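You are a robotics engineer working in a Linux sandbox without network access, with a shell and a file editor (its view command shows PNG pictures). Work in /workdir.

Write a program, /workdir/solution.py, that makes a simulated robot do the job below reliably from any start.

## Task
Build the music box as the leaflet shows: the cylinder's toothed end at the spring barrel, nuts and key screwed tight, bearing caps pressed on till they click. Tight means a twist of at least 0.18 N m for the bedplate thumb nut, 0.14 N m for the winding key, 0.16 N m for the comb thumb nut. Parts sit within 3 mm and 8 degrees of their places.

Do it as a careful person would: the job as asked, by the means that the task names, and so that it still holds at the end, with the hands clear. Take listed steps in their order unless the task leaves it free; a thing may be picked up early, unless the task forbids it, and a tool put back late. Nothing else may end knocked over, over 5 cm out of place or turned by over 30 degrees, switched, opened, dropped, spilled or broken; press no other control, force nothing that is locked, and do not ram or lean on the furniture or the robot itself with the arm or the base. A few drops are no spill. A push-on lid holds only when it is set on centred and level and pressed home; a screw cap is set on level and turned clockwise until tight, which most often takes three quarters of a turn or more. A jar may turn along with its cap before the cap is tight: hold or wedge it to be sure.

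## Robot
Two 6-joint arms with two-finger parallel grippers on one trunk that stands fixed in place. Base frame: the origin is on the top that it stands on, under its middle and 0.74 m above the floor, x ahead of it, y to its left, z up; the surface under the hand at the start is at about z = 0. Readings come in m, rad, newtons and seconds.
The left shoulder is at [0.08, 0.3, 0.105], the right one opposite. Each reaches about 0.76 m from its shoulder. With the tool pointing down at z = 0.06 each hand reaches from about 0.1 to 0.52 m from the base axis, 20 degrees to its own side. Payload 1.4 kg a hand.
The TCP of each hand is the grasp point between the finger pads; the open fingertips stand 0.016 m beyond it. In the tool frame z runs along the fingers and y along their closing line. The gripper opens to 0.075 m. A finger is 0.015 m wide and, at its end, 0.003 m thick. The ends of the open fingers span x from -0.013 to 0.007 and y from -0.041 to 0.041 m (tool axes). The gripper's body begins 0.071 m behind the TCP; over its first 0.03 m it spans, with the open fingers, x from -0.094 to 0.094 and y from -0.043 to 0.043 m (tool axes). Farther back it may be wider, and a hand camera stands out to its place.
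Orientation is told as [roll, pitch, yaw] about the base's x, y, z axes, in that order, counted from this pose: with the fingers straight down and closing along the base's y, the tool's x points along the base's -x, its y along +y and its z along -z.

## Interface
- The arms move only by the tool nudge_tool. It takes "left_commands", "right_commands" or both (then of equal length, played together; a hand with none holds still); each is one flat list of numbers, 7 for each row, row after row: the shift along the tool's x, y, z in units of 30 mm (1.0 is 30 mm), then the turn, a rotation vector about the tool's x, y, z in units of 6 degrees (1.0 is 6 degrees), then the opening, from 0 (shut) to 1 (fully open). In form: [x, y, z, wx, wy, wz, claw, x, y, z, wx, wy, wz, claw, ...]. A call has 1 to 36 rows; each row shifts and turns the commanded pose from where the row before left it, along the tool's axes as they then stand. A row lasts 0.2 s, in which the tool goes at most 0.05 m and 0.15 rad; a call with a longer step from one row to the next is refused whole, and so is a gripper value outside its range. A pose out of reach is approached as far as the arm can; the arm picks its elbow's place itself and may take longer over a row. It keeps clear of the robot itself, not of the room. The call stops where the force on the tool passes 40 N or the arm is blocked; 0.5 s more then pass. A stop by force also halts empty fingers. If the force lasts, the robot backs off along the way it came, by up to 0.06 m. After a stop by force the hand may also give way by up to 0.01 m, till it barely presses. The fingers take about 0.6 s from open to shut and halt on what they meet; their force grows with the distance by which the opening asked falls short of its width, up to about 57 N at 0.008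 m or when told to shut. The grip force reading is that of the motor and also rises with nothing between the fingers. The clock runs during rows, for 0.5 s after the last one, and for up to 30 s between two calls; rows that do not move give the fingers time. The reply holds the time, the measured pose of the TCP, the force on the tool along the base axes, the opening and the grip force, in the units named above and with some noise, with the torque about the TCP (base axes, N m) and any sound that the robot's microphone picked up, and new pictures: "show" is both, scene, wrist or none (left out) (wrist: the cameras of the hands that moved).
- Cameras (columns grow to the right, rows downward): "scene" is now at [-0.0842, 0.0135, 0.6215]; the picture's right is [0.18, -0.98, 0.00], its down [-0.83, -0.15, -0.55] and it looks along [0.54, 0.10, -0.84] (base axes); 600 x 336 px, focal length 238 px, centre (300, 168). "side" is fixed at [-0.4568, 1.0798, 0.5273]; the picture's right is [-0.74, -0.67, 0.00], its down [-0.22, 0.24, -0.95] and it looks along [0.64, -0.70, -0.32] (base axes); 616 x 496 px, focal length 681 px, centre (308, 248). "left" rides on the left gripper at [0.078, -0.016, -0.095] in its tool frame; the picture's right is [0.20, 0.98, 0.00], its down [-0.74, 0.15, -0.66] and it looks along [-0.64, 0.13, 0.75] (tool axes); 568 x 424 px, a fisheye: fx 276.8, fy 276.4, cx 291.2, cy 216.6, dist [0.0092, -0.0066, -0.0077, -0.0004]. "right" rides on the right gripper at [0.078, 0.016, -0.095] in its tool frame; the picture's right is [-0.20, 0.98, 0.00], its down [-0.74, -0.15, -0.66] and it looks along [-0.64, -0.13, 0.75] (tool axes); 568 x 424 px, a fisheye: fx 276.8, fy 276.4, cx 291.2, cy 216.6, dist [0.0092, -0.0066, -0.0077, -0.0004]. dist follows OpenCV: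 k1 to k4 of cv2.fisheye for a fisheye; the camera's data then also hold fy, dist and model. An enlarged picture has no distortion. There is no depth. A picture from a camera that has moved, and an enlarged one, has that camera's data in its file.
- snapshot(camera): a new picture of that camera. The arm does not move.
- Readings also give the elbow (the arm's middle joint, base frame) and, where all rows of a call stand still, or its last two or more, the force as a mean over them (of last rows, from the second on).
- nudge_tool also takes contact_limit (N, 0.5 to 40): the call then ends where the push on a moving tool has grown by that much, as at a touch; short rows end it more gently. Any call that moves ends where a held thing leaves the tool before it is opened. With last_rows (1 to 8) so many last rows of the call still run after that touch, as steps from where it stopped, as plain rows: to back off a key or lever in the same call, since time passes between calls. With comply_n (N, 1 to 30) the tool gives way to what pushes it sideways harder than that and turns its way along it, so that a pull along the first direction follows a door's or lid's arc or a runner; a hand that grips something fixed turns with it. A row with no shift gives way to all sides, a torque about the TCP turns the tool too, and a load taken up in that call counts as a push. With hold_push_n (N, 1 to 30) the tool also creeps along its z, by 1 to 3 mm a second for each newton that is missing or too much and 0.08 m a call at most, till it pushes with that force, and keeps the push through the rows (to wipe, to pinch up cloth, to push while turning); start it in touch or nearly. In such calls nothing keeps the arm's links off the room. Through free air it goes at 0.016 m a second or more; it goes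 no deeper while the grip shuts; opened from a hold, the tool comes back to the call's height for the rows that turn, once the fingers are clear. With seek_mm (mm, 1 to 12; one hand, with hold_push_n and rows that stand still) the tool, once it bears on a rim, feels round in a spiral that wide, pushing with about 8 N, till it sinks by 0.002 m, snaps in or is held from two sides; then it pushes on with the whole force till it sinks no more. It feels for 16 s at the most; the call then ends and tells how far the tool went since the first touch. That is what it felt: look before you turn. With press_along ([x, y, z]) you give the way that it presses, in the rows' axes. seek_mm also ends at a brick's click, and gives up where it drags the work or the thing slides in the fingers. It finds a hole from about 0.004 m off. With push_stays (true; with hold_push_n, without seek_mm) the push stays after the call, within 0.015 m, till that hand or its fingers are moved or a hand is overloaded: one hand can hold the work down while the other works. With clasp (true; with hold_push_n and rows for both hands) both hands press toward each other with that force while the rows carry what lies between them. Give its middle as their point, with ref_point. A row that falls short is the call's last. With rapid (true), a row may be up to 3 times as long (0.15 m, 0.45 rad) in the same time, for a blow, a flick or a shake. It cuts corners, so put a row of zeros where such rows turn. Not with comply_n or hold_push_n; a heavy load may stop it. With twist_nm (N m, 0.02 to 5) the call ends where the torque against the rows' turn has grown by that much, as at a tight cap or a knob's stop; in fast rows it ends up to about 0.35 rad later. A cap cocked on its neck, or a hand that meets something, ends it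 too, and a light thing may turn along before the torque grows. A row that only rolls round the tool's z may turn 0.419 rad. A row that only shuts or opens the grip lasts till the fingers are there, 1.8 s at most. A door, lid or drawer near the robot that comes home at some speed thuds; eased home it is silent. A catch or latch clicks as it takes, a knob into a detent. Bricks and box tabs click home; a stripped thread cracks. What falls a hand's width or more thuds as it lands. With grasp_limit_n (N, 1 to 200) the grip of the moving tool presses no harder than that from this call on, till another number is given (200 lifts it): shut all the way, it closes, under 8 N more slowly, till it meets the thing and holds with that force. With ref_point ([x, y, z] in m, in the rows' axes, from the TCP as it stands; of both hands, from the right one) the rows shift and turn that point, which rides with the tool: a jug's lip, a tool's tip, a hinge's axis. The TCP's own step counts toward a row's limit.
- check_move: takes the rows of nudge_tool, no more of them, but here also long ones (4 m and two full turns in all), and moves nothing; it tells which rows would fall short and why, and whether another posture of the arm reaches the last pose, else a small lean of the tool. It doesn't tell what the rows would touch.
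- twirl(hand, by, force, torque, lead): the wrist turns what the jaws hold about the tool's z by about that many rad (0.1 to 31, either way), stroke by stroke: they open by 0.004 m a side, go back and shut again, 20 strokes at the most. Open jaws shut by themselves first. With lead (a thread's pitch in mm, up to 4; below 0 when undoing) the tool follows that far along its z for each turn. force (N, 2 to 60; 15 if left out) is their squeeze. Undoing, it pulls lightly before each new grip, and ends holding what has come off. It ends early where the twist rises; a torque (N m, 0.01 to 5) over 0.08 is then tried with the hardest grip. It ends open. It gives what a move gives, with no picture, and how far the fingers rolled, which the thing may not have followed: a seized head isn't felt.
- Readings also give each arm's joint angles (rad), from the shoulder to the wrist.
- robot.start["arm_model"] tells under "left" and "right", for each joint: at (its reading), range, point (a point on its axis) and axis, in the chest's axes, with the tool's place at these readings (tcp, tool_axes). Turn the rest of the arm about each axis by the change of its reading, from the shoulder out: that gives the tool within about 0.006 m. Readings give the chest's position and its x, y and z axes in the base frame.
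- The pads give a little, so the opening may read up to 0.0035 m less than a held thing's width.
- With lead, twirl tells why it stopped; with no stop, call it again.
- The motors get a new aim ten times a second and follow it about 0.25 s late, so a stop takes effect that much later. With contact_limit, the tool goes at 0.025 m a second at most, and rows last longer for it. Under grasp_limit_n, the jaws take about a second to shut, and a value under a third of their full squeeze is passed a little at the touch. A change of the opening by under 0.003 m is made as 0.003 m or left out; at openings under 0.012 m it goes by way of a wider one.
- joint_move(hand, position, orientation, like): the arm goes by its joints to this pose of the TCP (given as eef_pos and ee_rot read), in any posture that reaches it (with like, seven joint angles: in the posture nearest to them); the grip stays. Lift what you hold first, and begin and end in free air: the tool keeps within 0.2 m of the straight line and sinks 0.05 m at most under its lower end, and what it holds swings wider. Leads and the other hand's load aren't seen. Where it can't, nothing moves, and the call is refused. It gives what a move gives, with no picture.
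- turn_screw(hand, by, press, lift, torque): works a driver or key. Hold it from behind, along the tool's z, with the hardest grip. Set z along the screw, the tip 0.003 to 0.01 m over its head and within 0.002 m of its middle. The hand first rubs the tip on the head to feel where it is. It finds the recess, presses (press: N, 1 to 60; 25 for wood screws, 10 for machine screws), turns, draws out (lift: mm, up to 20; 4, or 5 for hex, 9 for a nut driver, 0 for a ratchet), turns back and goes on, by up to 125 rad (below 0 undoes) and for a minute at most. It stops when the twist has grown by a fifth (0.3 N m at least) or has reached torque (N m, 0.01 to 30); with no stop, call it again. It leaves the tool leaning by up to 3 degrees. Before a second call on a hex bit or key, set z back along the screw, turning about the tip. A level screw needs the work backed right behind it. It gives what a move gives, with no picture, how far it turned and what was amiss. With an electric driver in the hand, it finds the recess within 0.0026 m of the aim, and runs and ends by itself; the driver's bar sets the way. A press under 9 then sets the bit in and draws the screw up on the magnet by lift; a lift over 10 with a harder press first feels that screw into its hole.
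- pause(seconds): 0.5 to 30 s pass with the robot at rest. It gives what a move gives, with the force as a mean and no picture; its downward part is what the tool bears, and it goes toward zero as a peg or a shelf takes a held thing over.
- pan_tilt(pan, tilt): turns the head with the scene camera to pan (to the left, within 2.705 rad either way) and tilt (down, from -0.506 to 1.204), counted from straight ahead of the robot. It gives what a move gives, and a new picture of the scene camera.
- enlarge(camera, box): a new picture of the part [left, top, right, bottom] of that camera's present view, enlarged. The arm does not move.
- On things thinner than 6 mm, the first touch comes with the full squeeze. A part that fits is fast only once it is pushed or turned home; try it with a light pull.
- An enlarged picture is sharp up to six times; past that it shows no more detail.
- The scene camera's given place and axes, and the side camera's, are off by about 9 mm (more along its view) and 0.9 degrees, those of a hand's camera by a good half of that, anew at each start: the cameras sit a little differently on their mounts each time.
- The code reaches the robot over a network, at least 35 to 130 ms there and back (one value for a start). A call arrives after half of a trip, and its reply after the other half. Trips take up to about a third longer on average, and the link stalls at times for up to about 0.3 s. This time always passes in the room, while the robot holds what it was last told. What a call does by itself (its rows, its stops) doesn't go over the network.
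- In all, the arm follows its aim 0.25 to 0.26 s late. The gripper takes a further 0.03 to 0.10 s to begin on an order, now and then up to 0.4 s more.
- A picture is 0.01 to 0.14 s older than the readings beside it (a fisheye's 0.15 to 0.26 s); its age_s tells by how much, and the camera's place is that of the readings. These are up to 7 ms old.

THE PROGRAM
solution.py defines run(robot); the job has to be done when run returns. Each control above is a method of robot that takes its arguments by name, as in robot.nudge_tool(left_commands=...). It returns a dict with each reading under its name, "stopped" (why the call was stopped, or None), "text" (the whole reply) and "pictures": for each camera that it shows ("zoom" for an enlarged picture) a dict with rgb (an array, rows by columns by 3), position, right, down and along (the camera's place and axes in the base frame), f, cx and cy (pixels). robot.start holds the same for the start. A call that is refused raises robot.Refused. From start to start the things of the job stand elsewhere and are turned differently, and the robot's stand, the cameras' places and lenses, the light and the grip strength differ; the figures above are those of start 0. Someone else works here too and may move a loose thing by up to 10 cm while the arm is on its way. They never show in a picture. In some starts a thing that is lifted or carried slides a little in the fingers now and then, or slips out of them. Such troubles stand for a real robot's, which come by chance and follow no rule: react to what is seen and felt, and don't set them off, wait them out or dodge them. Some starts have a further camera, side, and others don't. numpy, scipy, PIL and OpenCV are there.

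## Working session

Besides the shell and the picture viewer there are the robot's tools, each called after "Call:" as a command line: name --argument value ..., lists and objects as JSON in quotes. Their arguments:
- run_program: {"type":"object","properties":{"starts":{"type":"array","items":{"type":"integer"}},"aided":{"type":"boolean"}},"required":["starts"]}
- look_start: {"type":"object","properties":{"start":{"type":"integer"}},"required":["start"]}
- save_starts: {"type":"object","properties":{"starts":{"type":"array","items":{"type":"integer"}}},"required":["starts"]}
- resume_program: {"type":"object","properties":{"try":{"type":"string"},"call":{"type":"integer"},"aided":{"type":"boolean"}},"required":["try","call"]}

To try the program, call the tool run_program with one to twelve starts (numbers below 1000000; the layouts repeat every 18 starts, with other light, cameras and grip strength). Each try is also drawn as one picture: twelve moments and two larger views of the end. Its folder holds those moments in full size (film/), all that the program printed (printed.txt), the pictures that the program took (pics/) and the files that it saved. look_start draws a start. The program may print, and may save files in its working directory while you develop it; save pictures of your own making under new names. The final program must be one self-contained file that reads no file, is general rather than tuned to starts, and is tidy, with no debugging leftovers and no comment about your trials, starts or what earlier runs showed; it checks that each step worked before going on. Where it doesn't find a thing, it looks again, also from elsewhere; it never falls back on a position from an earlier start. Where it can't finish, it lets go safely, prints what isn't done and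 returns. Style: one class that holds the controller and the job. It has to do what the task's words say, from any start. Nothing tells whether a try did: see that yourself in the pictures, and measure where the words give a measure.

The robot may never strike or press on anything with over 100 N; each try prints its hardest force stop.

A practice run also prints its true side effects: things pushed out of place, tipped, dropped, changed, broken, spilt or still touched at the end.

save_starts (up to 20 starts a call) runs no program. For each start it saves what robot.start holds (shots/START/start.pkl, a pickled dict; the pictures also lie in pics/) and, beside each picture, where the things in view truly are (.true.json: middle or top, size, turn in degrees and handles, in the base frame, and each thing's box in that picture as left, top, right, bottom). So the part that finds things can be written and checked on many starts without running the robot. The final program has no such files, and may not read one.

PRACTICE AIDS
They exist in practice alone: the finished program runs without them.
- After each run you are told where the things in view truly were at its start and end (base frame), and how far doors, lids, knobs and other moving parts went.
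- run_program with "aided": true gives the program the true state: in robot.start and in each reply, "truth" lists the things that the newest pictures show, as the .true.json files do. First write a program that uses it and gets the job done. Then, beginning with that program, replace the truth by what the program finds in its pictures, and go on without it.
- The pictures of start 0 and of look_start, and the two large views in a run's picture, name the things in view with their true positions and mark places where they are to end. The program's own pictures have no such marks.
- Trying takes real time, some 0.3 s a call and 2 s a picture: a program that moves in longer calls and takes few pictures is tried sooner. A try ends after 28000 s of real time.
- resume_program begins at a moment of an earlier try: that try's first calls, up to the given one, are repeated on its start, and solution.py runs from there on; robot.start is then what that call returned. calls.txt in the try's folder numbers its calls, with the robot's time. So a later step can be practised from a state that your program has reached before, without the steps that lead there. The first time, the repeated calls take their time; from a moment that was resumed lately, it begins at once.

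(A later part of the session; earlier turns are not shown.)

```bash
cd /workdir && wc -l src/*.py dev/*.py | tail -80
```

```text
    17 src/00_head.py
   158 src/10_geo.py
   121 src/20_shapes.py
   148 src/30_vision.py
   119 src/35_models.py
   136 src/40_parts.py
   285 src/50_core.py
   202 src/60_see.py
   105 src/70_plan.py
   303 src/80_act.py
    13 src/90_job.py
    10 dev/a1.py
    17 dev/a10.py
    10 dev/a11.py
    23 dev/a12.py
    23 dev/a13.py
    11 dev/a14.py
     7 dev/a15.py
     8 dev/a16.py
    10 dev/a17.py
    15 dev/a18.py
    32 dev/a19.py
    17 dev/a2.py
     7 dev/a20.py
    12 dev/a21.py
     7 dev/a22.py
    11 dev/a3.py
    14 dev/a4.py
    10 dev/a5.py
    26 dev/a6.py
    11 dev/a7.py
    34 dev/a8.py
    24 dev/a9.py
    13 dev/b1.py
    39 dev/ba.py
    60 dev/bed.py
     6 dev/build.py
    30 dev/finger.py
   130 dev/fit.py
   133 dev/geo.py
    86 dev/harness.py
    20 dev/inhand.py
     8 dev/joints.py
    45 dev/kin.py
    44 dev/lib.py
    14 dev/mont.py
    18 dev/plot.py
    27 dev/probe.py
    29 dev/replay.py
    22 dev/show.py
    16 dev/stats.py
    14 dev/t_base.py
    11 dev/t_plan.py
    18 dev/ws.py
    17 dev/x_a.py
    24 dev/x_b.py
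    11 dev/x_c.py
    11 dev/x_d.py
    15 dev/x_e.py
    29 dev/x_parts.py
    13 dev/x_reach.py
     6 dev/x_survey.py
  2855 total
```

```bash
cd /workdir && cat src/00_head.py src/10_geo.py src/20_shapes.py
```

```text
"""Builds the music box with two arms.

Every part is found by fitting its outline to the pictures. The same fits feed one Kalman filter that learns how the
arms and cameras differ from their readings. A planner chooses hand, grip and lean for each part, and sets the part
down in between where one grip cannot do. Each step is checked by eye and by feel, and repeated if it did not take.

Lengths are in m, except in the models, which are drawn in mm. A pose is a 4 x 4 matrix.
"""
import functools
import itertools
from types import SimpleNamespace as Record

import cv2
import numpy as np
from scipy.spatial import ConvexHull
from scipy.spatial.transform import Rotation

# ---------------------------------------------------------------------------------------------------- poses

X, Y, Z = AXES = np.eye(3)
MM = 1e-3
DOWN = np.diag([-1.0, 1.0, -1.0])


def turn(vector):
    return cv2.Rodrigues(np.asarray(vector, float))[0]


def turn_vector(R):
    return Rotation.from_matrix(R).as_rotvec()


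def spin(axis, angle):
    """Turns about one of the three axes, for an angle or an array of them."""
    R, i, j = np.zeros(np.shape(angle) + (3, 3)), (axis + 1) % 3, (axis + 2) % 3
    R[..., axis, axis], R[..., j, i], R[..., i, j] = 1, np.sin(angle), -np.sin(angle)
    R[..., i, i] = R[..., j, j] = np.cos(angle)
    return R


def pose(R=AXES, p=(0, 0, 0)):
    M = np.zeros((np.shape(R)[:-2] or np.shape(p)[:-1]) + (4, 4))
    M[..., :3, :3], M[..., :3, 3], M[..., 3, 3] = R, p, 1
    return M


def at(x=0, y=0, z=0, yaw=0.0):
    """A pose from a place in mm and a turn about z."""
    return pose(turn(Z * yaw), np.array([x, y, z]) * MM)


def inv(M):
    return pose(M[:3, :3].T, -M[:3, :3].T @ M[:3, 3])


def apply(M, points):
    return np.asarray(points, float) @ M[:3, :3].T + M[:3, 3]


def shifted(M, step):
    return pose(M[..., :3, :3], M[..., :3, 3] + step)


def nudged(M, twist):
    """M shifted and turned along its own axes."""
    return M @ pose(turn(twist[3:]), twist[:3])


def gap(A, B):
    """The twist that takes A to B, along the axes of A."""
    D = inv(A) @ B
    return np.r_[D[:3, 3], turn_vector(D[:3, :3])]


def adjoint(M):
    """Carries a twist from the frame M into the frame that M is given in."""
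    R, out = M[:3, :3], np.zeros((6, 6))
    out[:3, :3] = out[3:, 3:] = R
    out[:3, 3:] = np.cross(M[:3, 3], R.T).T
    return out


def unit(v):
    return v / (np.linalg.norm(v, axis=-1, keepdims=True) + 1e-12)


def heading(angle):
    return np.array([np.cos(angle), np.sin(angle), 0.0])


def spread(*sigmas):
    return np.diag(np.square(np.hstack(sigmas)))


# ---------------------------------------------------------------------------------------------------- arms

SIDE = {'left': 1, 'right': -1}
WRIST_TO_TCP = np.array([0.044, 0.0, 0.1663])
HAND_BULK = np.array([[62, 0, -124], [-80, 0, -80], [0, 0, -10], [-52, 38, -72], [-52, -38, -72], [-15, 35, -65],
                      [-15, -35, -65]]) * MM
JOINT_LOW = np.array([-2.5, -1.53, 0.45, -1.53, -1.53, -2.05])
JOINT_HIGH = np.array([2.5, 2.05, 3.05, 1.53, 1.53, 2.05])


def arm_foot(hand):
    return np.array([0.06, 0.3 * SIDE[hand], 0.0])


def forward(hand, q):
    """The tool's pose, a point on each joint's axis, and those axes; for one set of angles or a stack of them."""
    q = np.moveaxis(q, -1, 0)
    swing = spin(2, q[0])
    foot = arm_foot(hand) + 0 * swing[..., 0]
    shoulder = foot + swing @ [0.02, 0, 0.105]
    elbow = shoulder + swing @ spin(1, q[1]) @ [0, 0, 0.264]
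    knuckle = elbow + swing @ spin(1, q[1] + q[2] - np.pi / 2) @ [0.245, 0, 0.06]
    pitched = swing @ spin(1, q[1] + q[2] + q[3] - np.pi)
    wrist = knuckle - 0.074 * pitched[..., 2]
    tilted = pitched @ spin(0, q[4])
    R = tilted @ spin(2, q[5]) @ DOWN
    axes = [swing[..., 2], swing[..., 1], swing[..., 1], swing[..., 1], pitched[..., 0], tilted[..., 2]]
    return pose(R, wrist + R @ WRIST_TO_TCP), np.stack([foot, shoulder, elbow, knuckle, wrist, wrist], -2), np.stack(axes, -2)


def jacobian(hand, q):
    """The tool's twist, along its own axes, for a turn of each joint."""
    G, points, axes = forward(hand, q)
    return np.vstack([(np.cross(axes, G[:3, 3] - points) @ G[:3, :3]).T, (axes @ G[:3, :3]).T])


def inverse(hand, G):
    """The joint angles for one tool pose or a stack of them; nan where it is out of reach."""
    R = G[..., :3, :3]
    wrist = G[..., :3, 3] - R @ WRIST_TO_TCP - arm_foot(hand)
    swing = np.arctan2(wrist[..., 1], wrist[..., 0])
    M, c, s = R @ DOWN, np.cos(swing)[..., None], np.sin(swing)[..., None]
    out, across = c * M[..., 0, :] + s * M[..., 1, :], c * M[..., 1, :] - s * M[..., 0, :]
    pitch = np.arctan2(out[..., 2], M[..., 2, 2])
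    x = np.hypot(wrist[..., 0], wrist[..., 1]) + 0.074 * np.sin(pitch) - 0.02
    z = wrist[..., 2] + 0.074 * np.cos(pitch) - 0.105
    upper, fore = 0.264, np.hypot(0.245, 0.06)
    cosine = (x * x + z * z - upper ** 2 - fore ** 2) / (2 * upper * fore)
    bend = np.arccos(np.where(np.abs(cosine) <= 1, cosine, np.nan))
    lift = np.arctan2(x, z) - np.arctan2(fore * np.sin(bend), upper + fore * np.cos(bend))
    elbow = bend + np.arctan2(0.06, 0.245)
    return np.stack([swing, lift, elbow, pitch + np.pi - lift - elbow, np.arcsin(np.clip(-across[..., 2], -1, 1)),
                     np.arctan2(across[..., 0], across[..., 1])], -1)


def joint_room(q):
    """How far the joints are from their limits; below zero where they are past them."""
    return np.nan_to_num(np.minimum(q - JOINT_LOW, JOINT_HIGH - q), nan=-1.0).min(-1)


def comfort(hand, q):
    """The room to the joints' limits, but less for a stretched arm and for a hand near its own upper arm or column."""
    G, points, _ = forward(hand, np.nan_to_num(q))
    corners = HAND_BULK @ np.swapaxes(G[..., :3, :3], -1, -2) + G[..., None, :3, 3]
    room = np.fmin(joint_room(q), 0.3 * (q[..., 2] - JOINT_LOW[2]))
    for start, way, radius in ((1, points[..., 2, :] - points[..., 1, :], 0.085), (0, 0.1 * Z, 0.1)):
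        away, way = corners - points[..., start, None, :], way[..., None, :]
        along = np.clip((away * way).sum(-1) / (way * way).sum(-1), 0, 1)
        room = np.minimum(room, 6 * (np.linalg.norm(away - way * along[..., None], axis=-1).min(-1) - radius))
    return room


def tool_pose(place, yaw, lean=0.0):
    """Fingers down with the camera behind them as seen along yaw; lean tips them toward yaw."""
    return pose(turn(Z * yaw) @ turn(-Y * lean) @ DOWN, place)


def read_pose(reply, hand):
    return pose(Rotation.from_euler('xyz', reply[hand + '_ee_rot']).as_matrix() @ DOWN, reply[hand + '_eef_pos'])


# ---------------------------------------------------------------------------------------------------- shapes
# A shape has convex solids, as rows of planes, and samples along its edges. A sample holds its place, its direction,
# the normals of its two faces, the radius of its rounding, its weights as an outline and as a crease, and how much
# brightness counts beside colour. A sample on a turned surface has no faces: it holds its place on the axis, the axis,
# the slope of the surface and the radius, and finds its own place for each view.


def shape(edges=(), solids=()):
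    return Record(edges=np.vstack([np.zeros((0, 16)), *edges]), solids=list(solids))


def join(*pieces):
    return shape([piece.edges for piece in pieces], [solid for piece in pieces for solid in piece.solids])


def placed(piece, M):
    edges, R, p = piece.edges.copy(), M[:3, :3], M[:3, 3]
    faced = edges[:, 6:9].any(1)
    edges[:, 0:3], edges[:, 3:6] = apply(M, edges[:, 0:3]), edges[:, 3:6] @ R.T
    edges[faced, 6:12] = (edges[faced, 6:12].reshape(-1, 3) @ R.T).reshape(-1, 6)
    return shape([edges], [np.c_[s[:, :3] @ R.T, s[:, 3] + s[:, :3] @ R.T @ p] for s in piece.solids])


def samples(points, along, face, other_face, rounding, outline, crease, luma=1.0):
    columns = [points * MM, along, face, other_face, np.multiply(rounding, MM), outline, crease, luma]
    return np.hstack([np.broadcast_to(c, (len(points), k)) for c, k in zip(columns, (3, 3, 3, 3, 1, 1, 1, 1))])


def hull(points):
    planes = np.unique(ConvexHull(np.array(points) * MM).equations.round(6), axis=0)
    return shape(solids=[planes * [1, 1, 1, -1]])


def line(start, end, face, other_face, outline=1.0, crease=0.0, rounding=0.0, count=6):
    start, end = np.array(start, float), np.array(end, float)
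    points = start + np.outer((np.arange(count) + 0.5) / count, end - start)
    return shape([samples(points, unit(end - start), unit(np.array(face)), unit(np.array(other_face)),
                          rounding, outline, crease)])


def box(low, high, counts=(0, 0, 0), rounding=0.0, outline=1.0, crease=0.0, foot=1.0):
    low, high = np.array(low, float), np.array(high, float)
    middle, half = (low + high) / 2, (high - low) / 2 - rounding
    pieces = [shape(solids=[np.c_[np.vstack([AXES, -AXES]), (np.r_[high, -low] - 0.3 * rounding) * MM]])]
    for a, first, second in itertools.product(range(3), (1, -1), (1, -1)):
        face, other_face = first * AXES[(a + 1) % 3], second * AXES[(a + 2) % 3]
        centre, reach = middle + (face + other_face) * half, AXES[a] * half
        weight = outline * (foot if (face + other_face)[2] < 0 else 1.0)
        if counts[a]:
            pieces.append(line(centre - reach, centre + reach, face, other_face, weight, crease, rounding, counts[a]))
    return join(*pieces)


def rim(radius, z, count=24, rounding=0.0, outline=1.0, crease=1.0, up=1, hole=False):
    """The round edge of a face that looks up or down."""
    out = np.array([heading(a) for a in (np.arange(count) + 0.5) * 2 * np.pi / count])
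    side = -1 if hole else 1
    points = out * (radius - side * rounding) + Z * (z - up * rounding)
    return shape([samples(points, np.cross(Z, out), Z * up, out * side, rounding, outline, crease)])


def turned(profile, count=4, outline=1.0, luma=1.0):
    """A convex solid of revolution about z from its (radius, z) profile, listed upward."""
    edges = []
    for ((r0, z0), (r1, z1)), side in itertools.product(zip(profile, profile[1:]), (1, -1)):
        share = (np.arange(count) + 0.5) / max(count, 1)
        edges.append(samples(np.outer(z0 + (z1 - z0) * share, Z), Z, 0, [(r0 - r1) / (z1 - z0), side, 0],
                             (r0 + (r1 - r0) * share)[:, None], outline, 0, luma))
    ring = [heading(a) for a in np.arange(10) * np.pi / 5]
    return shape(edges, hull([r * out + Z * z for r, z in profile for out in ring]).solids)


def rod(radius, z0, z1, count=4, outline=1.0, luma=1.0):
    return turned([(radius, z0), (radius, z1)], count, outline, luma)


def outline_of(piece, eye):
    """Where the samples lie as seen from eye, their directions, their outward normals and their weights."""
    E = piece.edges
    points, along, face, other_face = E[:, 0:3].copy(), E[:, 3:6].copy(), E[:, 6:9], E[:, 9:12]
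    sight = eye - points
    view = unit(sight)
    front, other_front = (face * view).sum(1) > 0, (other_face * view).sum(1) > 0
    across = np.cross(along, view)
    normal = unit(across) * np.where(((face + other_face) * across).sum(1) < 0, -1, 1)[:, None]
    crease = front & other_front
    normal[crease] = unit(face + other_face)[crease]
    weight = np.where(crease, E[:, 14], E[:, 13]) * (front | other_front) * (np.linalg.norm(across, axis=1) > 0.2)
    smooth = ~face.any(1)
    points[~smooth] += normal[~smooth] * E[~smooth, 12:13]
    axis, slope, side, radius = along[smooth], E[smooth, 9], E[smooth, 10], E[smooth, 12]
    rise = (sight[smooth] * axis).sum(1)
    flat = sight[smooth] - axis * rise[:, None]
    cosine = (radius - slope * rise) / (np.linalg.norm(flat, axis=1) + 1e-9)
    sine = side * np.sqrt(1 - np.clip(cosine, -1, 1) ** 2)
    out = unit(flat) * cosine[:, None] + np.cross(axis, unit(flat)) * sine[:, None]
    points[smooth] += out * radius[:, None]
    normal[smooth] = unit(out + axis * slope[:, None])
    along[smooth] = unit(np.cross(normal[smooth], eye - points[smooth]))
    weight[smooth] = E[smooth, 13] * (np.abs(cosine) < 0.995)
    return points, along, normal, weight


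def hidden(solids, points, eye, margin):
    """Which points have a solid, grown by margin, between them and the eye."""
    out, sight = np.zeros(len(points), bool), eye - points
    for solid in solids:
        rate = sight @ solid[:, :3].T
        share = (solid[:, 3] + margin - points @ solid[:, :3].T) / np.where(np.abs(rate) < 1e-12, 1e-12, rate)
        out |= np.where(rate < 0, share, 0).max(1).clip(0, None) < np.where(rate < 0, 1, share).min(1).clip(None, 1)
    return out


def clearance(solids, points):
    """About how far each point lies outside the solids."""
    out = np.full(points.shape[:-1], 1.0)
    for solid in solids:
        out = np.minimum(out, (points @ solid[:, :3].T - solid[:, 3]).max(-1))
    return out
```

```bash
cd /workdir && cat src/30_vision.py src/35_models.py
```

```text
# ---------------------------------------------------------------------------------------------------- pictures


def camera_pose(picture):
    U, _, V = np.linalg.svd(np.c_[picture['right'], picture['down'], picture['along']])
    return pose(U @ V, picture['position'])


def make_view(picture):
    lab = cv2.cvtColor(np.asarray(picture['rgb'], np.float32) / 255, cv2.COLOR_RGB2Lab)
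    return Record(rgb=picture['rgb'], lab=cv2.GaussianBlur(lab * np.float32([1, 1.5, 1]), (0, 0), 0.8),
                  focus=np.array([picture['f'], picture.get('fy', picture['f'])]),
                  centre=np.array([picture['cx'], picture['cy']]), size=np.array(lab.shape[1::-1]),
                  bend=picture['dist'] if picture.get('model') == 'fisheye' else None, slopes={},
                  tones=None, likeness={})


def fisheye_gain(view, angle):
    return np.polyval([*view.bend[::-1], 1.0], angle * angle)


def project(view, points):
    """Pixels of points that are given in the camera's frame."""
    if view.bend is None:
        return view.centre + view.focus * points[..., :2] / np.maximum(points[..., 2:], 1e-6)
    radius = np.linalg.norm(points[..., :2], axis=-1, keepdims=True) + 1e-12
    angle = np.arctan2(radius, points[..., 2:])
    return view.centre + view.focus * points[..., :2] * angle * fisheye_gain(view, angle) / radius


def rays(view, pixels):
    flat = (pixels - view.centre) / view.focus
    radius = np.linalg.norm(flat, axis=-1, keepdims=True) + 1e-12
    angle = np.arctan(radius) if view.bend is None else radius
    for _ in range(0 if view.bend is None else 6):
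        angle = radius / fisheye_gain(view, angle)
    return np.concatenate([flat / radius * np.sin(angle), np.cos(angle)], -1)


def in_picture(view, points, border=5):
    pixels = project(view, points)
    inside = (pixels > border).all(-1) & (pixels < view.size - border).all(-1) & (points[..., 2] > 0.02)
    return inside if view.bend is None else inside & (np.linalg.norm(pixels - view.centre, axis=-1) < 275 - border)


def visible_edges(piece, M, view, cover=()):
    """The samples that show of a shape at M; M and the covering solids are given in the camera's frame."""
    eye = inv(M)[:3, 3]
    points, along, normal, weight = outline_of(piece, eye)
    keep = np.flatnonzero((weight > 0) & in_picture(view, apply(M, points)))
    keep = keep[~hidden(piece.solids, points[keep], eye, -0.0003)]
    keep = keep[~hidden(cover, apply(M, points[keep]), np.zeros(3), 0.001)]
    seen = apply(M, points[keep])
    pixels = project(view, seen)
    rate = np.stack([(project(view, seen + M[:3, k] * 1e-5) - pixels) * 1e5 for k in range(3)], -1)
    across = unit(np.einsum('nij,nj->ni', rate, along[keep]))[:, ::-1] * [-1, 1]
    gain = np.einsum('ni,nij->nj', across, rate)
    sign = np.where((gain * normal[keep]).sum(1) < 0, -1, 1)[:, None]
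    return Record(index=keep, points=points[keep], pixels=pixels, across=across * sign, gain=gain * sign,
                  weight=weight[keep], luma=piece.edges[keep, 15])


def pick_colours(image, pixels):
    flat = (pixels.reshape(len(pixels), -1, 2) - 0.5).clip(-1e4, 1e4).astype(np.float32)
    values = cv2.remap(image, flat, None, cv2.INTER_LINEAR, borderMode=cv2.BORDER_REPLICATE)
    return values.reshape(pixels.shape[:-1] + image.shape[2:])


def match_edges(view, edges, reach, likely=0.0, leeway=1e3):
    """How far across each sample the picture has an edge, within reach pixels, and how clear that edge is.
    Edges count for less the more they lie beyond leeway from the likely offset."""
    steps = np.arange(-reach - 2, reach + 3)
    along = edges.across[:, ::-1] * [1, -1]
    strips = pick_colours(view.lab, edges.pixels[:, None, None] + edges.across[:, None, None] * steps[:, None]
                          + along[:, None, None] * np.array([-1.5, 0, 1.5])[:, None, None])
    strips[..., 0] *= edges.luma[:, None, None]
    mean = strips.mean(1)
    slope = np.linalg.norm(mean[:, 2:] - mean[:, :-2], axis=-1) / 2
    grain = np.linalg.norm(strips[:, 2, 2:-2] - strips[:, 0, 2:-2], axis=-1) / 3
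    middle = slope[:, 1:-1]
    peaks = (middle >= slope[:, :-2]) & (middle > slope[:, 2:]) & (middle > 1.5 * grain) & (middle > 0.7)
    clear = peaks * middle / (middle + 4) * np.exp(-0.5 * ((steps[2:-2, None] - likely) / leeway).T ** 4)
    best, row = (clear * np.exp(-0.5 * (steps[2:-2] / (0.9 * reach)) ** 2)).argmax(1), np.arange(len(clear))
    before, peak, after = slope[row, best], slope[row, best + 1], slope[row, best + 2]
    fine = np.clip(0.5 * (before - after) / np.minimum(before - 2 * peak + after, -1e-6), -0.5, 0.5)
    return steps[2:-2][best] + fine, clear[row, best]


def pixel_doubt(edges, doubt):
    """How each sample moves across the picture for a twist of the shape, and how far it may be off."""
    J = np.c_[edges.gain, np.cross(edges.points, edges.gain)]
    return J, np.sqrt(np.einsum('ni,ij,nj->n', J, doubt, J))


def fit_pose(piece, views, expected, doubt, cover=(), start=None, reaches=(10, 6, 4, 3, 2, 2)):
    """Fits a shape's pose in the camera's frame to its edges in the views, of which the last is the finest;
    doubt is the covariance of expected."""
    M, prior = expected if start is None else start, np.linalg.inv(doubt)
    for widest in reaches:
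        found, away, step = [], gap(expected, M), np.zeros(6)
        for view in views:
            edges, reach = visible_edges(piece, M, view, cover), widest if view is views[-1] else 2
            if len(edges.weight):
                J, sigma = pixel_doubt(edges, doubt)
                found.append(np.c_[J, *match_edges(view, edges, reach, -J @ away, 3 * sigma + 1), edges.weight, reach + 0 * sigma])
        if not found:
            return Record(pose=M, share=0.0, count=0.0, surprise=0.0)
        J, (offset, clear, weight, reach) = np.vstack(found)[:, :6], np.vstack(found)[:, 6:].T
        for scale in (1.0, 0.6, 0.4, 0.3):
            trust = weight * clear / (1 + ((offset - J @ step) / np.maximum(scale * reach, 0.6)) ** 2) ** 2
            trust /= np.maximum(1.0, reach / 3) ** 2
            information = J.T @ (J * trust[:, None])
            step = np.linalg.solve(information + prior, J.T @ (trust * offset) - prior @ away)
        M, left = nudged(M, step), offset - J @ step
    share = (weight * (clear > 0.15) * (np.abs(left) < 1.2)).sum() / weight.sum()
    return Record(pose=M, share=share, count=weight.sum(), surprise=np.sqrt((away + step) @ prior @ (away + step)),
                  information=information, pull=J.T @ (trust * left))


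def edge_strengths(view, blur):
    """For eight directions, how much of an edge each pixel is."""
    if blur not in view.slopes:
        soft = cv2.GaussianBlur(view.lab, (0, 0), blur)
        dx, dy = (cv2.Sobel(soft, -1, *order, scale=blur / 8) for order in ((1, 0), (0, 1)))
        xx, xy, yy = (dx * dx).sum(-1), (dx * dy).sum(-1), (dy * dy).sum(-1)
        slopes = np.array([np.sqrt(np.abs(c * c * xx + 2 * c * s * xy + s * s * yy), dtype=np.float32)
                           for c, s, _ in map(heading, np.arange(8) * np.pi / 8)])
        slopes = np.maximum(slopes - np.roll(slopes, 4, 0), 0)
        view.slopes[blur] = slopes / (slopes + 4)
    return view.slopes[blur]


def slide_search(piece, M, view, reach, cover=(), blur=2.0):
    """Slides the outline over the picture by up to reach pixels; gives the best score and the pose that goes with it."""
    edges = visible_edges(piece, M, view, cover)
    if len(edges.weight) < 4:
        return 0.0, M
    steps = np.arange(-int(reach / blur), int(reach / blur) + 1) * blur
    way = np.round(np.arctan2(edges.across[:, 1], edges.across[:, 0]) * 8 / np.pi).astype(int) % 8
    u, v = ((edges.pixels[:, k, None] + steps).astype(int).clip(0, view.size[k] - 1) for k in (0, 1))
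    score = np.einsum('n,nij->ij', edges.weight / edges.weight.sum(),
                      edge_strengths(view, blur)[way[:, None, None], v[:, :, None], u[:, None, :]])
    row, column = np.unravel_index(score.argmax(), score.shape)
    middle = apply(M, edges.points.mean(0))
    aim = rays(view, project(view, middle) + [steps[column], steps[row]])
    return score[row, column], pose(turn(np.cross(unit(middle), aim))) @ M


# ---------------------------------------------------------------------------------------------------- models
# Each part is drawn as it sits in the box: x to the right, y away from the robot, z up from its underside.


def stud(x, y, radius, z0, z1, count=8):
    return placed(join(rod(radius, z0, z1 - 1.2, count, luma=0.1), rim(radius - 0.5, z1, 10, 0.5, crease=0)), at(x, y))


def base_shape(long=144.2, wide=94.2, top=23.0, edge=4.0, stud_y=-57.0, stud_r=3.1, stud_top=42.3, left=-62.0, middle=0.0,
               right=56.0, post_y=67.0, post_r=5.75, shoulder=69.0, pin_r=2.45, pin_top=97.5):
    post = join(rod(post_r, top, shoulder - 1, 10), rim(post_r, shoulder, 12, 1.0, crease=0),
                rod(pin_r, shoulder, pin_top - 1.5, 8, luma=0.3), rim(pin_r, pin_top, 6, 1.5, crease=0))
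    return join(box((-long, -wide, 0), (long, wide, top), (60, 40, 3), edge, foot=0.3),
                *[stud(x, stud_y, stud_r, top, stud_top) for x in (-100, 100)],
                *[placed(post, at(x, post_y)) for x in (left, middle, right)])


def bedplate_shape(wide=53.0, top=5.0, hole_y=-37.0, hole_r=3.7, block_x=50.0, block_near=-48.1, block_far=-26.0,
                   block_top=27.9, stud_x=37.0, stud_r=2.5, stud_top=51.9, arbor_x=-101.0, arbor_y=27.0, arbor_r=3.5,
                   thread_r=3.0, arbor_top=42.0, post_x=66.0, post_y=13.0, post_thick=4.9, post_wide=14.0, post_top=45.0,
                   slot=4.8, floor=25.2, pocket_x=101.0, pocket_y=27.0, pocket_out=14.5, pocket_in=11.7, pocket_top=13.0):
    faint = dict(rounding=0.6, outline=0.5, crease=0.2, foot=0.3)
    post = join(box((-post_thick, -post_wide, top), (post_thick, post_wide, floor), (2, 5, 5), **faint),
                *[box((-post_thick, y0, floor), (post_thick, y1, post_top), (3, 3, 5), **faint)
                  for y0, y1 in ((-post_wide, -slot), (slot, post_wide))])
    wall = box((pocket_in, -pocket_out, top), (pocket_out, pocket_out, pocket_top), (0, 7, 0), 0.3, 0.5, 0.2, 0.3)
    return join(box((-126, -wide, 0), (126, wide, top), (60, 26, 0), crease=1, foot=0),
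                box((-block_x, block_near, top), (block_x, block_far, block_top), (20, 6, 5), **faint),
                *[placed(rim(hole_r, top, 14, hole=True), at(100 * side, hole_y)) for side in (-1, 1)],
                *[stud(stud_x * side, hole_y, stud_r, block_top, stud_top) for side in (-1, 1)],
                *[placed(post, at(post_x * side, post_y)) for side in (-1, 1)],
                placed(rod(arbor_r, top, 29, 5, 0.5), at(arbor_x, arbor_y)), stud(arbor_x, arbor_y, thread_r, 29, arbor_top, 5),
                *[placed(wall, at(pocket_x, pocket_y, 0, k * np.pi / 2)) for k in range(4)])


def nut_shape(radius, neck=7.0, under=8.0, top=18.0, hole=3.3, flank=0.0, bevel=0.6):
    return join(rim(radius, top, 40, bevel), rim(hole, top, 16, hole=True), rim(radius + flank, under, 32, 0.4, 0.5, 0, -1),
                rod(radius + flank, under, top, 3, 0.5), rod(neck, 0, under, 2, 0.5), rim(neck, 0, 16, 0.3, 0.3, 0, -1))


def cylinder_shape(drum=15.0, gear_r=19.5, gear_in=-50.0, gear_out=-56.0, disc_r=18.5, disc_in=50.0, disc_out=56.0,
                   collar_r=7.0, collar=59.5, axle_r=4.0, end=70.4):
    wheels = [join(rod(r, z0, z1, 1, 0.5), rim(r, z1, 24, 0.4, weight, weight), rim(r, z0, 24, 0.4, weight, weight, -1))
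              for r, z0, z1, weight in ((gear_r, gear_out, gear_in, 0.4), (disc_r, disc_in, disc_out, 1.0))]
    axle = join(rod(collar_r, disc_out, collar, 2), rim(collar_r, collar, 12, 0.3, crease=0.3), rod(axle_r, collar, end, 4),
                rim(axle_r, end, 12, 0.5, crease=0))
    return placed(join(rod(drum, gear_in, disc_in, 30, 0.6), *wheels, axle, placed(axle, pose(DOWN))), pose(turn(Y * np.pi / 2)))


def cap_shape(thick=8.3, long=17.25, top=14.85, waist=6.0, edge=2.0, skirt_thick=8.65, skirt_long=17.35, hem=1.6):
    return join(box((-thick, -long, waist), (thick, long, top), (8, 14, 4), edge, foot=0.5),
                box((-skirt_thick, -skirt_long, 0), (skirt_thick, skirt_long, waist), (8, 14, 5), hem))


def comb_shape(long=50.0, near=-11.0, far=11.0, top=12.0, hole_x=37.0, hole=3.1, teeth_x=48.5, tips=33.0, teeth_top=2.0):
    return join(box((-long, near, 0), (long, far, top), (30, 8, 2), 0.4, crease=0.7, foot=0.15),
                box((-teeth_x, far, 0), (teeth_x, tips, teeth_top), (16, 5, 0), 0, 0.3, 0, 0),
                *[placed(rim(hole, top, 16, hole=True), at(hole_x * side)) for side in (-1, 1)])


def governor_shape(half=11.0, top=30.0, pin=2.0, pin_top=47.0):
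    return join(box((-half, -half, 0), (half, half, top), (10, 10, 10), 0.5, crease=0.5, foot=0.5),
                rod(pin, top, pin_top - 1, 6), rim(pin, pin_top, 6, 1.0, crease=0))


def barrel_shape(radius=22.0, top=24.0, hole=4.1, bevel=0.8):
    return join(rod(radius, bevel, top - bevel, 5), rim(radius, top - bevel, 48, crease=0.3),
                rim(radius, bevel, 36, 0, 0.3, 0, -1), rim(hole, top, 20, hole=True))


def fan_shape(hub=6.6, top=14.0, hole=2.4, span=20.0, thick=1.2, tall=6.6, level=7.3):
    blade = box((hub - 1, -thick, level - tall), (span, thick, level + tall), (8, 0, 5))
    return join(rod(hub, 0, top, 4), rim(hub, top, 24, 0.4, crease=0.3), rim(hub, 0, 16, 0.4, 0.5, 0, -1),
                rim(hole, top, 14, hole=True), blade, placed(blade, at(yaw=np.pi)))


def key_shape(hub=7.0, neck=15.0, neck_top=24.0, hole=3.3, root=5.5, span=21.0, thick=2.5, under=12.0, top=28.0, edge=1.3,
              bevel=1.2):
    corners = [(root + edge, under + edge), (span - edge, under + edge), (span - edge, top - edge), (root + edge, top - edge)]
    borders = [line((x0, side * thick, z0), (x1, side * thick, z1), side * Y, (z1 - z0, side * 30, x0 - x1), 0, 0.7)
               for side in (1, -1) for (x0, z0), (x1, z1) in zip(corners, corners[1:])]
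    wing = join(box((root, -thick, under), (span, thick, top), (8, 0, 7), edge, 0.6), *borders)
    return join(rod(hub, 0, neck_top - bevel, 8), rim(hub, 0, 20, 1.0, crease=0.3, up=-1), rim(hole, 0, 14, up=-1, hole=True),
                rim(hub, neck, 16, 0, 0, 0.5), rim(hub, neck_top - bevel, 16, 0, 0.5, 0.5),
                rim(hub - bevel, neck_top, 16, 0, 0.5, 0.5), wing, placed(wing, at(yaw=np.pi)))


def bell_shape(radius, lip=2.0, dome=14.0, knob=7.0, top=26.0, hole=2.9):
    profile = [(radius * np.cos(a), lip + dome * np.sin(a)) for a in np.linspace(0, 1.25, 9)]
    return join(turned(profile, 2, 0.5), rim(radius, 0, 48, 0.5, 0.7, 0, -1), rod(knob, dome, top, 3, 0.3),
                rim(knob, top, 28, 0.3), rim(hole, top, 18, hole=True))


def finger_edges(width):
    """The edges of both fingers as the hand's camera sees them, in the tool's frame."""
    pieces = []
    for side in (1, -1):
        outer = [(x, side * (width / 2 + y), z) for x, y, z in ((7, 3.2, 15), (7.14, 7.84, -11.1), (7.37, 24, -50))]
        inner = [(x, side * (width / 2 - 0.39 + (16 - z) * 0.0536), z)
                 for x, z in ((-2.05, 15), (-16.8, 2.5), (-43.3, -28), (7, 14), (7.37, -40))]
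        pieces += [line(a, b, X, (0, side, 0.3), count=16) for a, b in zip(outer, outer[1:])]
        pieces += [line(a, b, -side * Y, Z - X, count=12) for a, b in zip(inner[:2], inner[1:3])]
        pieces += [line(*inner[3:], X, -side * Y, crease=0.2, count=16),
                   line((7, side * (width / 2 + 0.6), 16), (7, side * (width / 2 + 1.8), 16), X, Z, 2.0, count=2)]
    return join(*pieces)


def hand_corners(width):
    """The corners of the hand's convex pieces in the tool's frame: fingertips, fingers, body and camera."""
    levels = [(16, -3, 3.2), (3, -17, 5.7), (-11, -29, 7.9), (-36, -55, 18), (-55, -94, 27), (-71, -94, 35)]
    rings = {side: [[(x, side * (width / 2 + y), z) for x in (back, 7.2) for y in (0, thick)] for z, back, thick in levels]
             for side in (1, -1)}
    pieces = [sum(rings[side][a:b], []) for a, b in ((0, 3), (2, 4), (3, 6)) for side in (1, -1)]
    pieces.append(list(itertools.product((-115, 10), (-50, 50), (-71, -110))))
    pieces.append(list(itertools.product((-90, 0), (-45, 45), (-110, -200))))
    pieces.append([(x, y, z) for x, z in ((68, -118), (80, -92), (96, -100), (112, -122), (88, -144)) for y in (-32, 32)])
    return [np.array(piece, float) for piece in pieces]
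```

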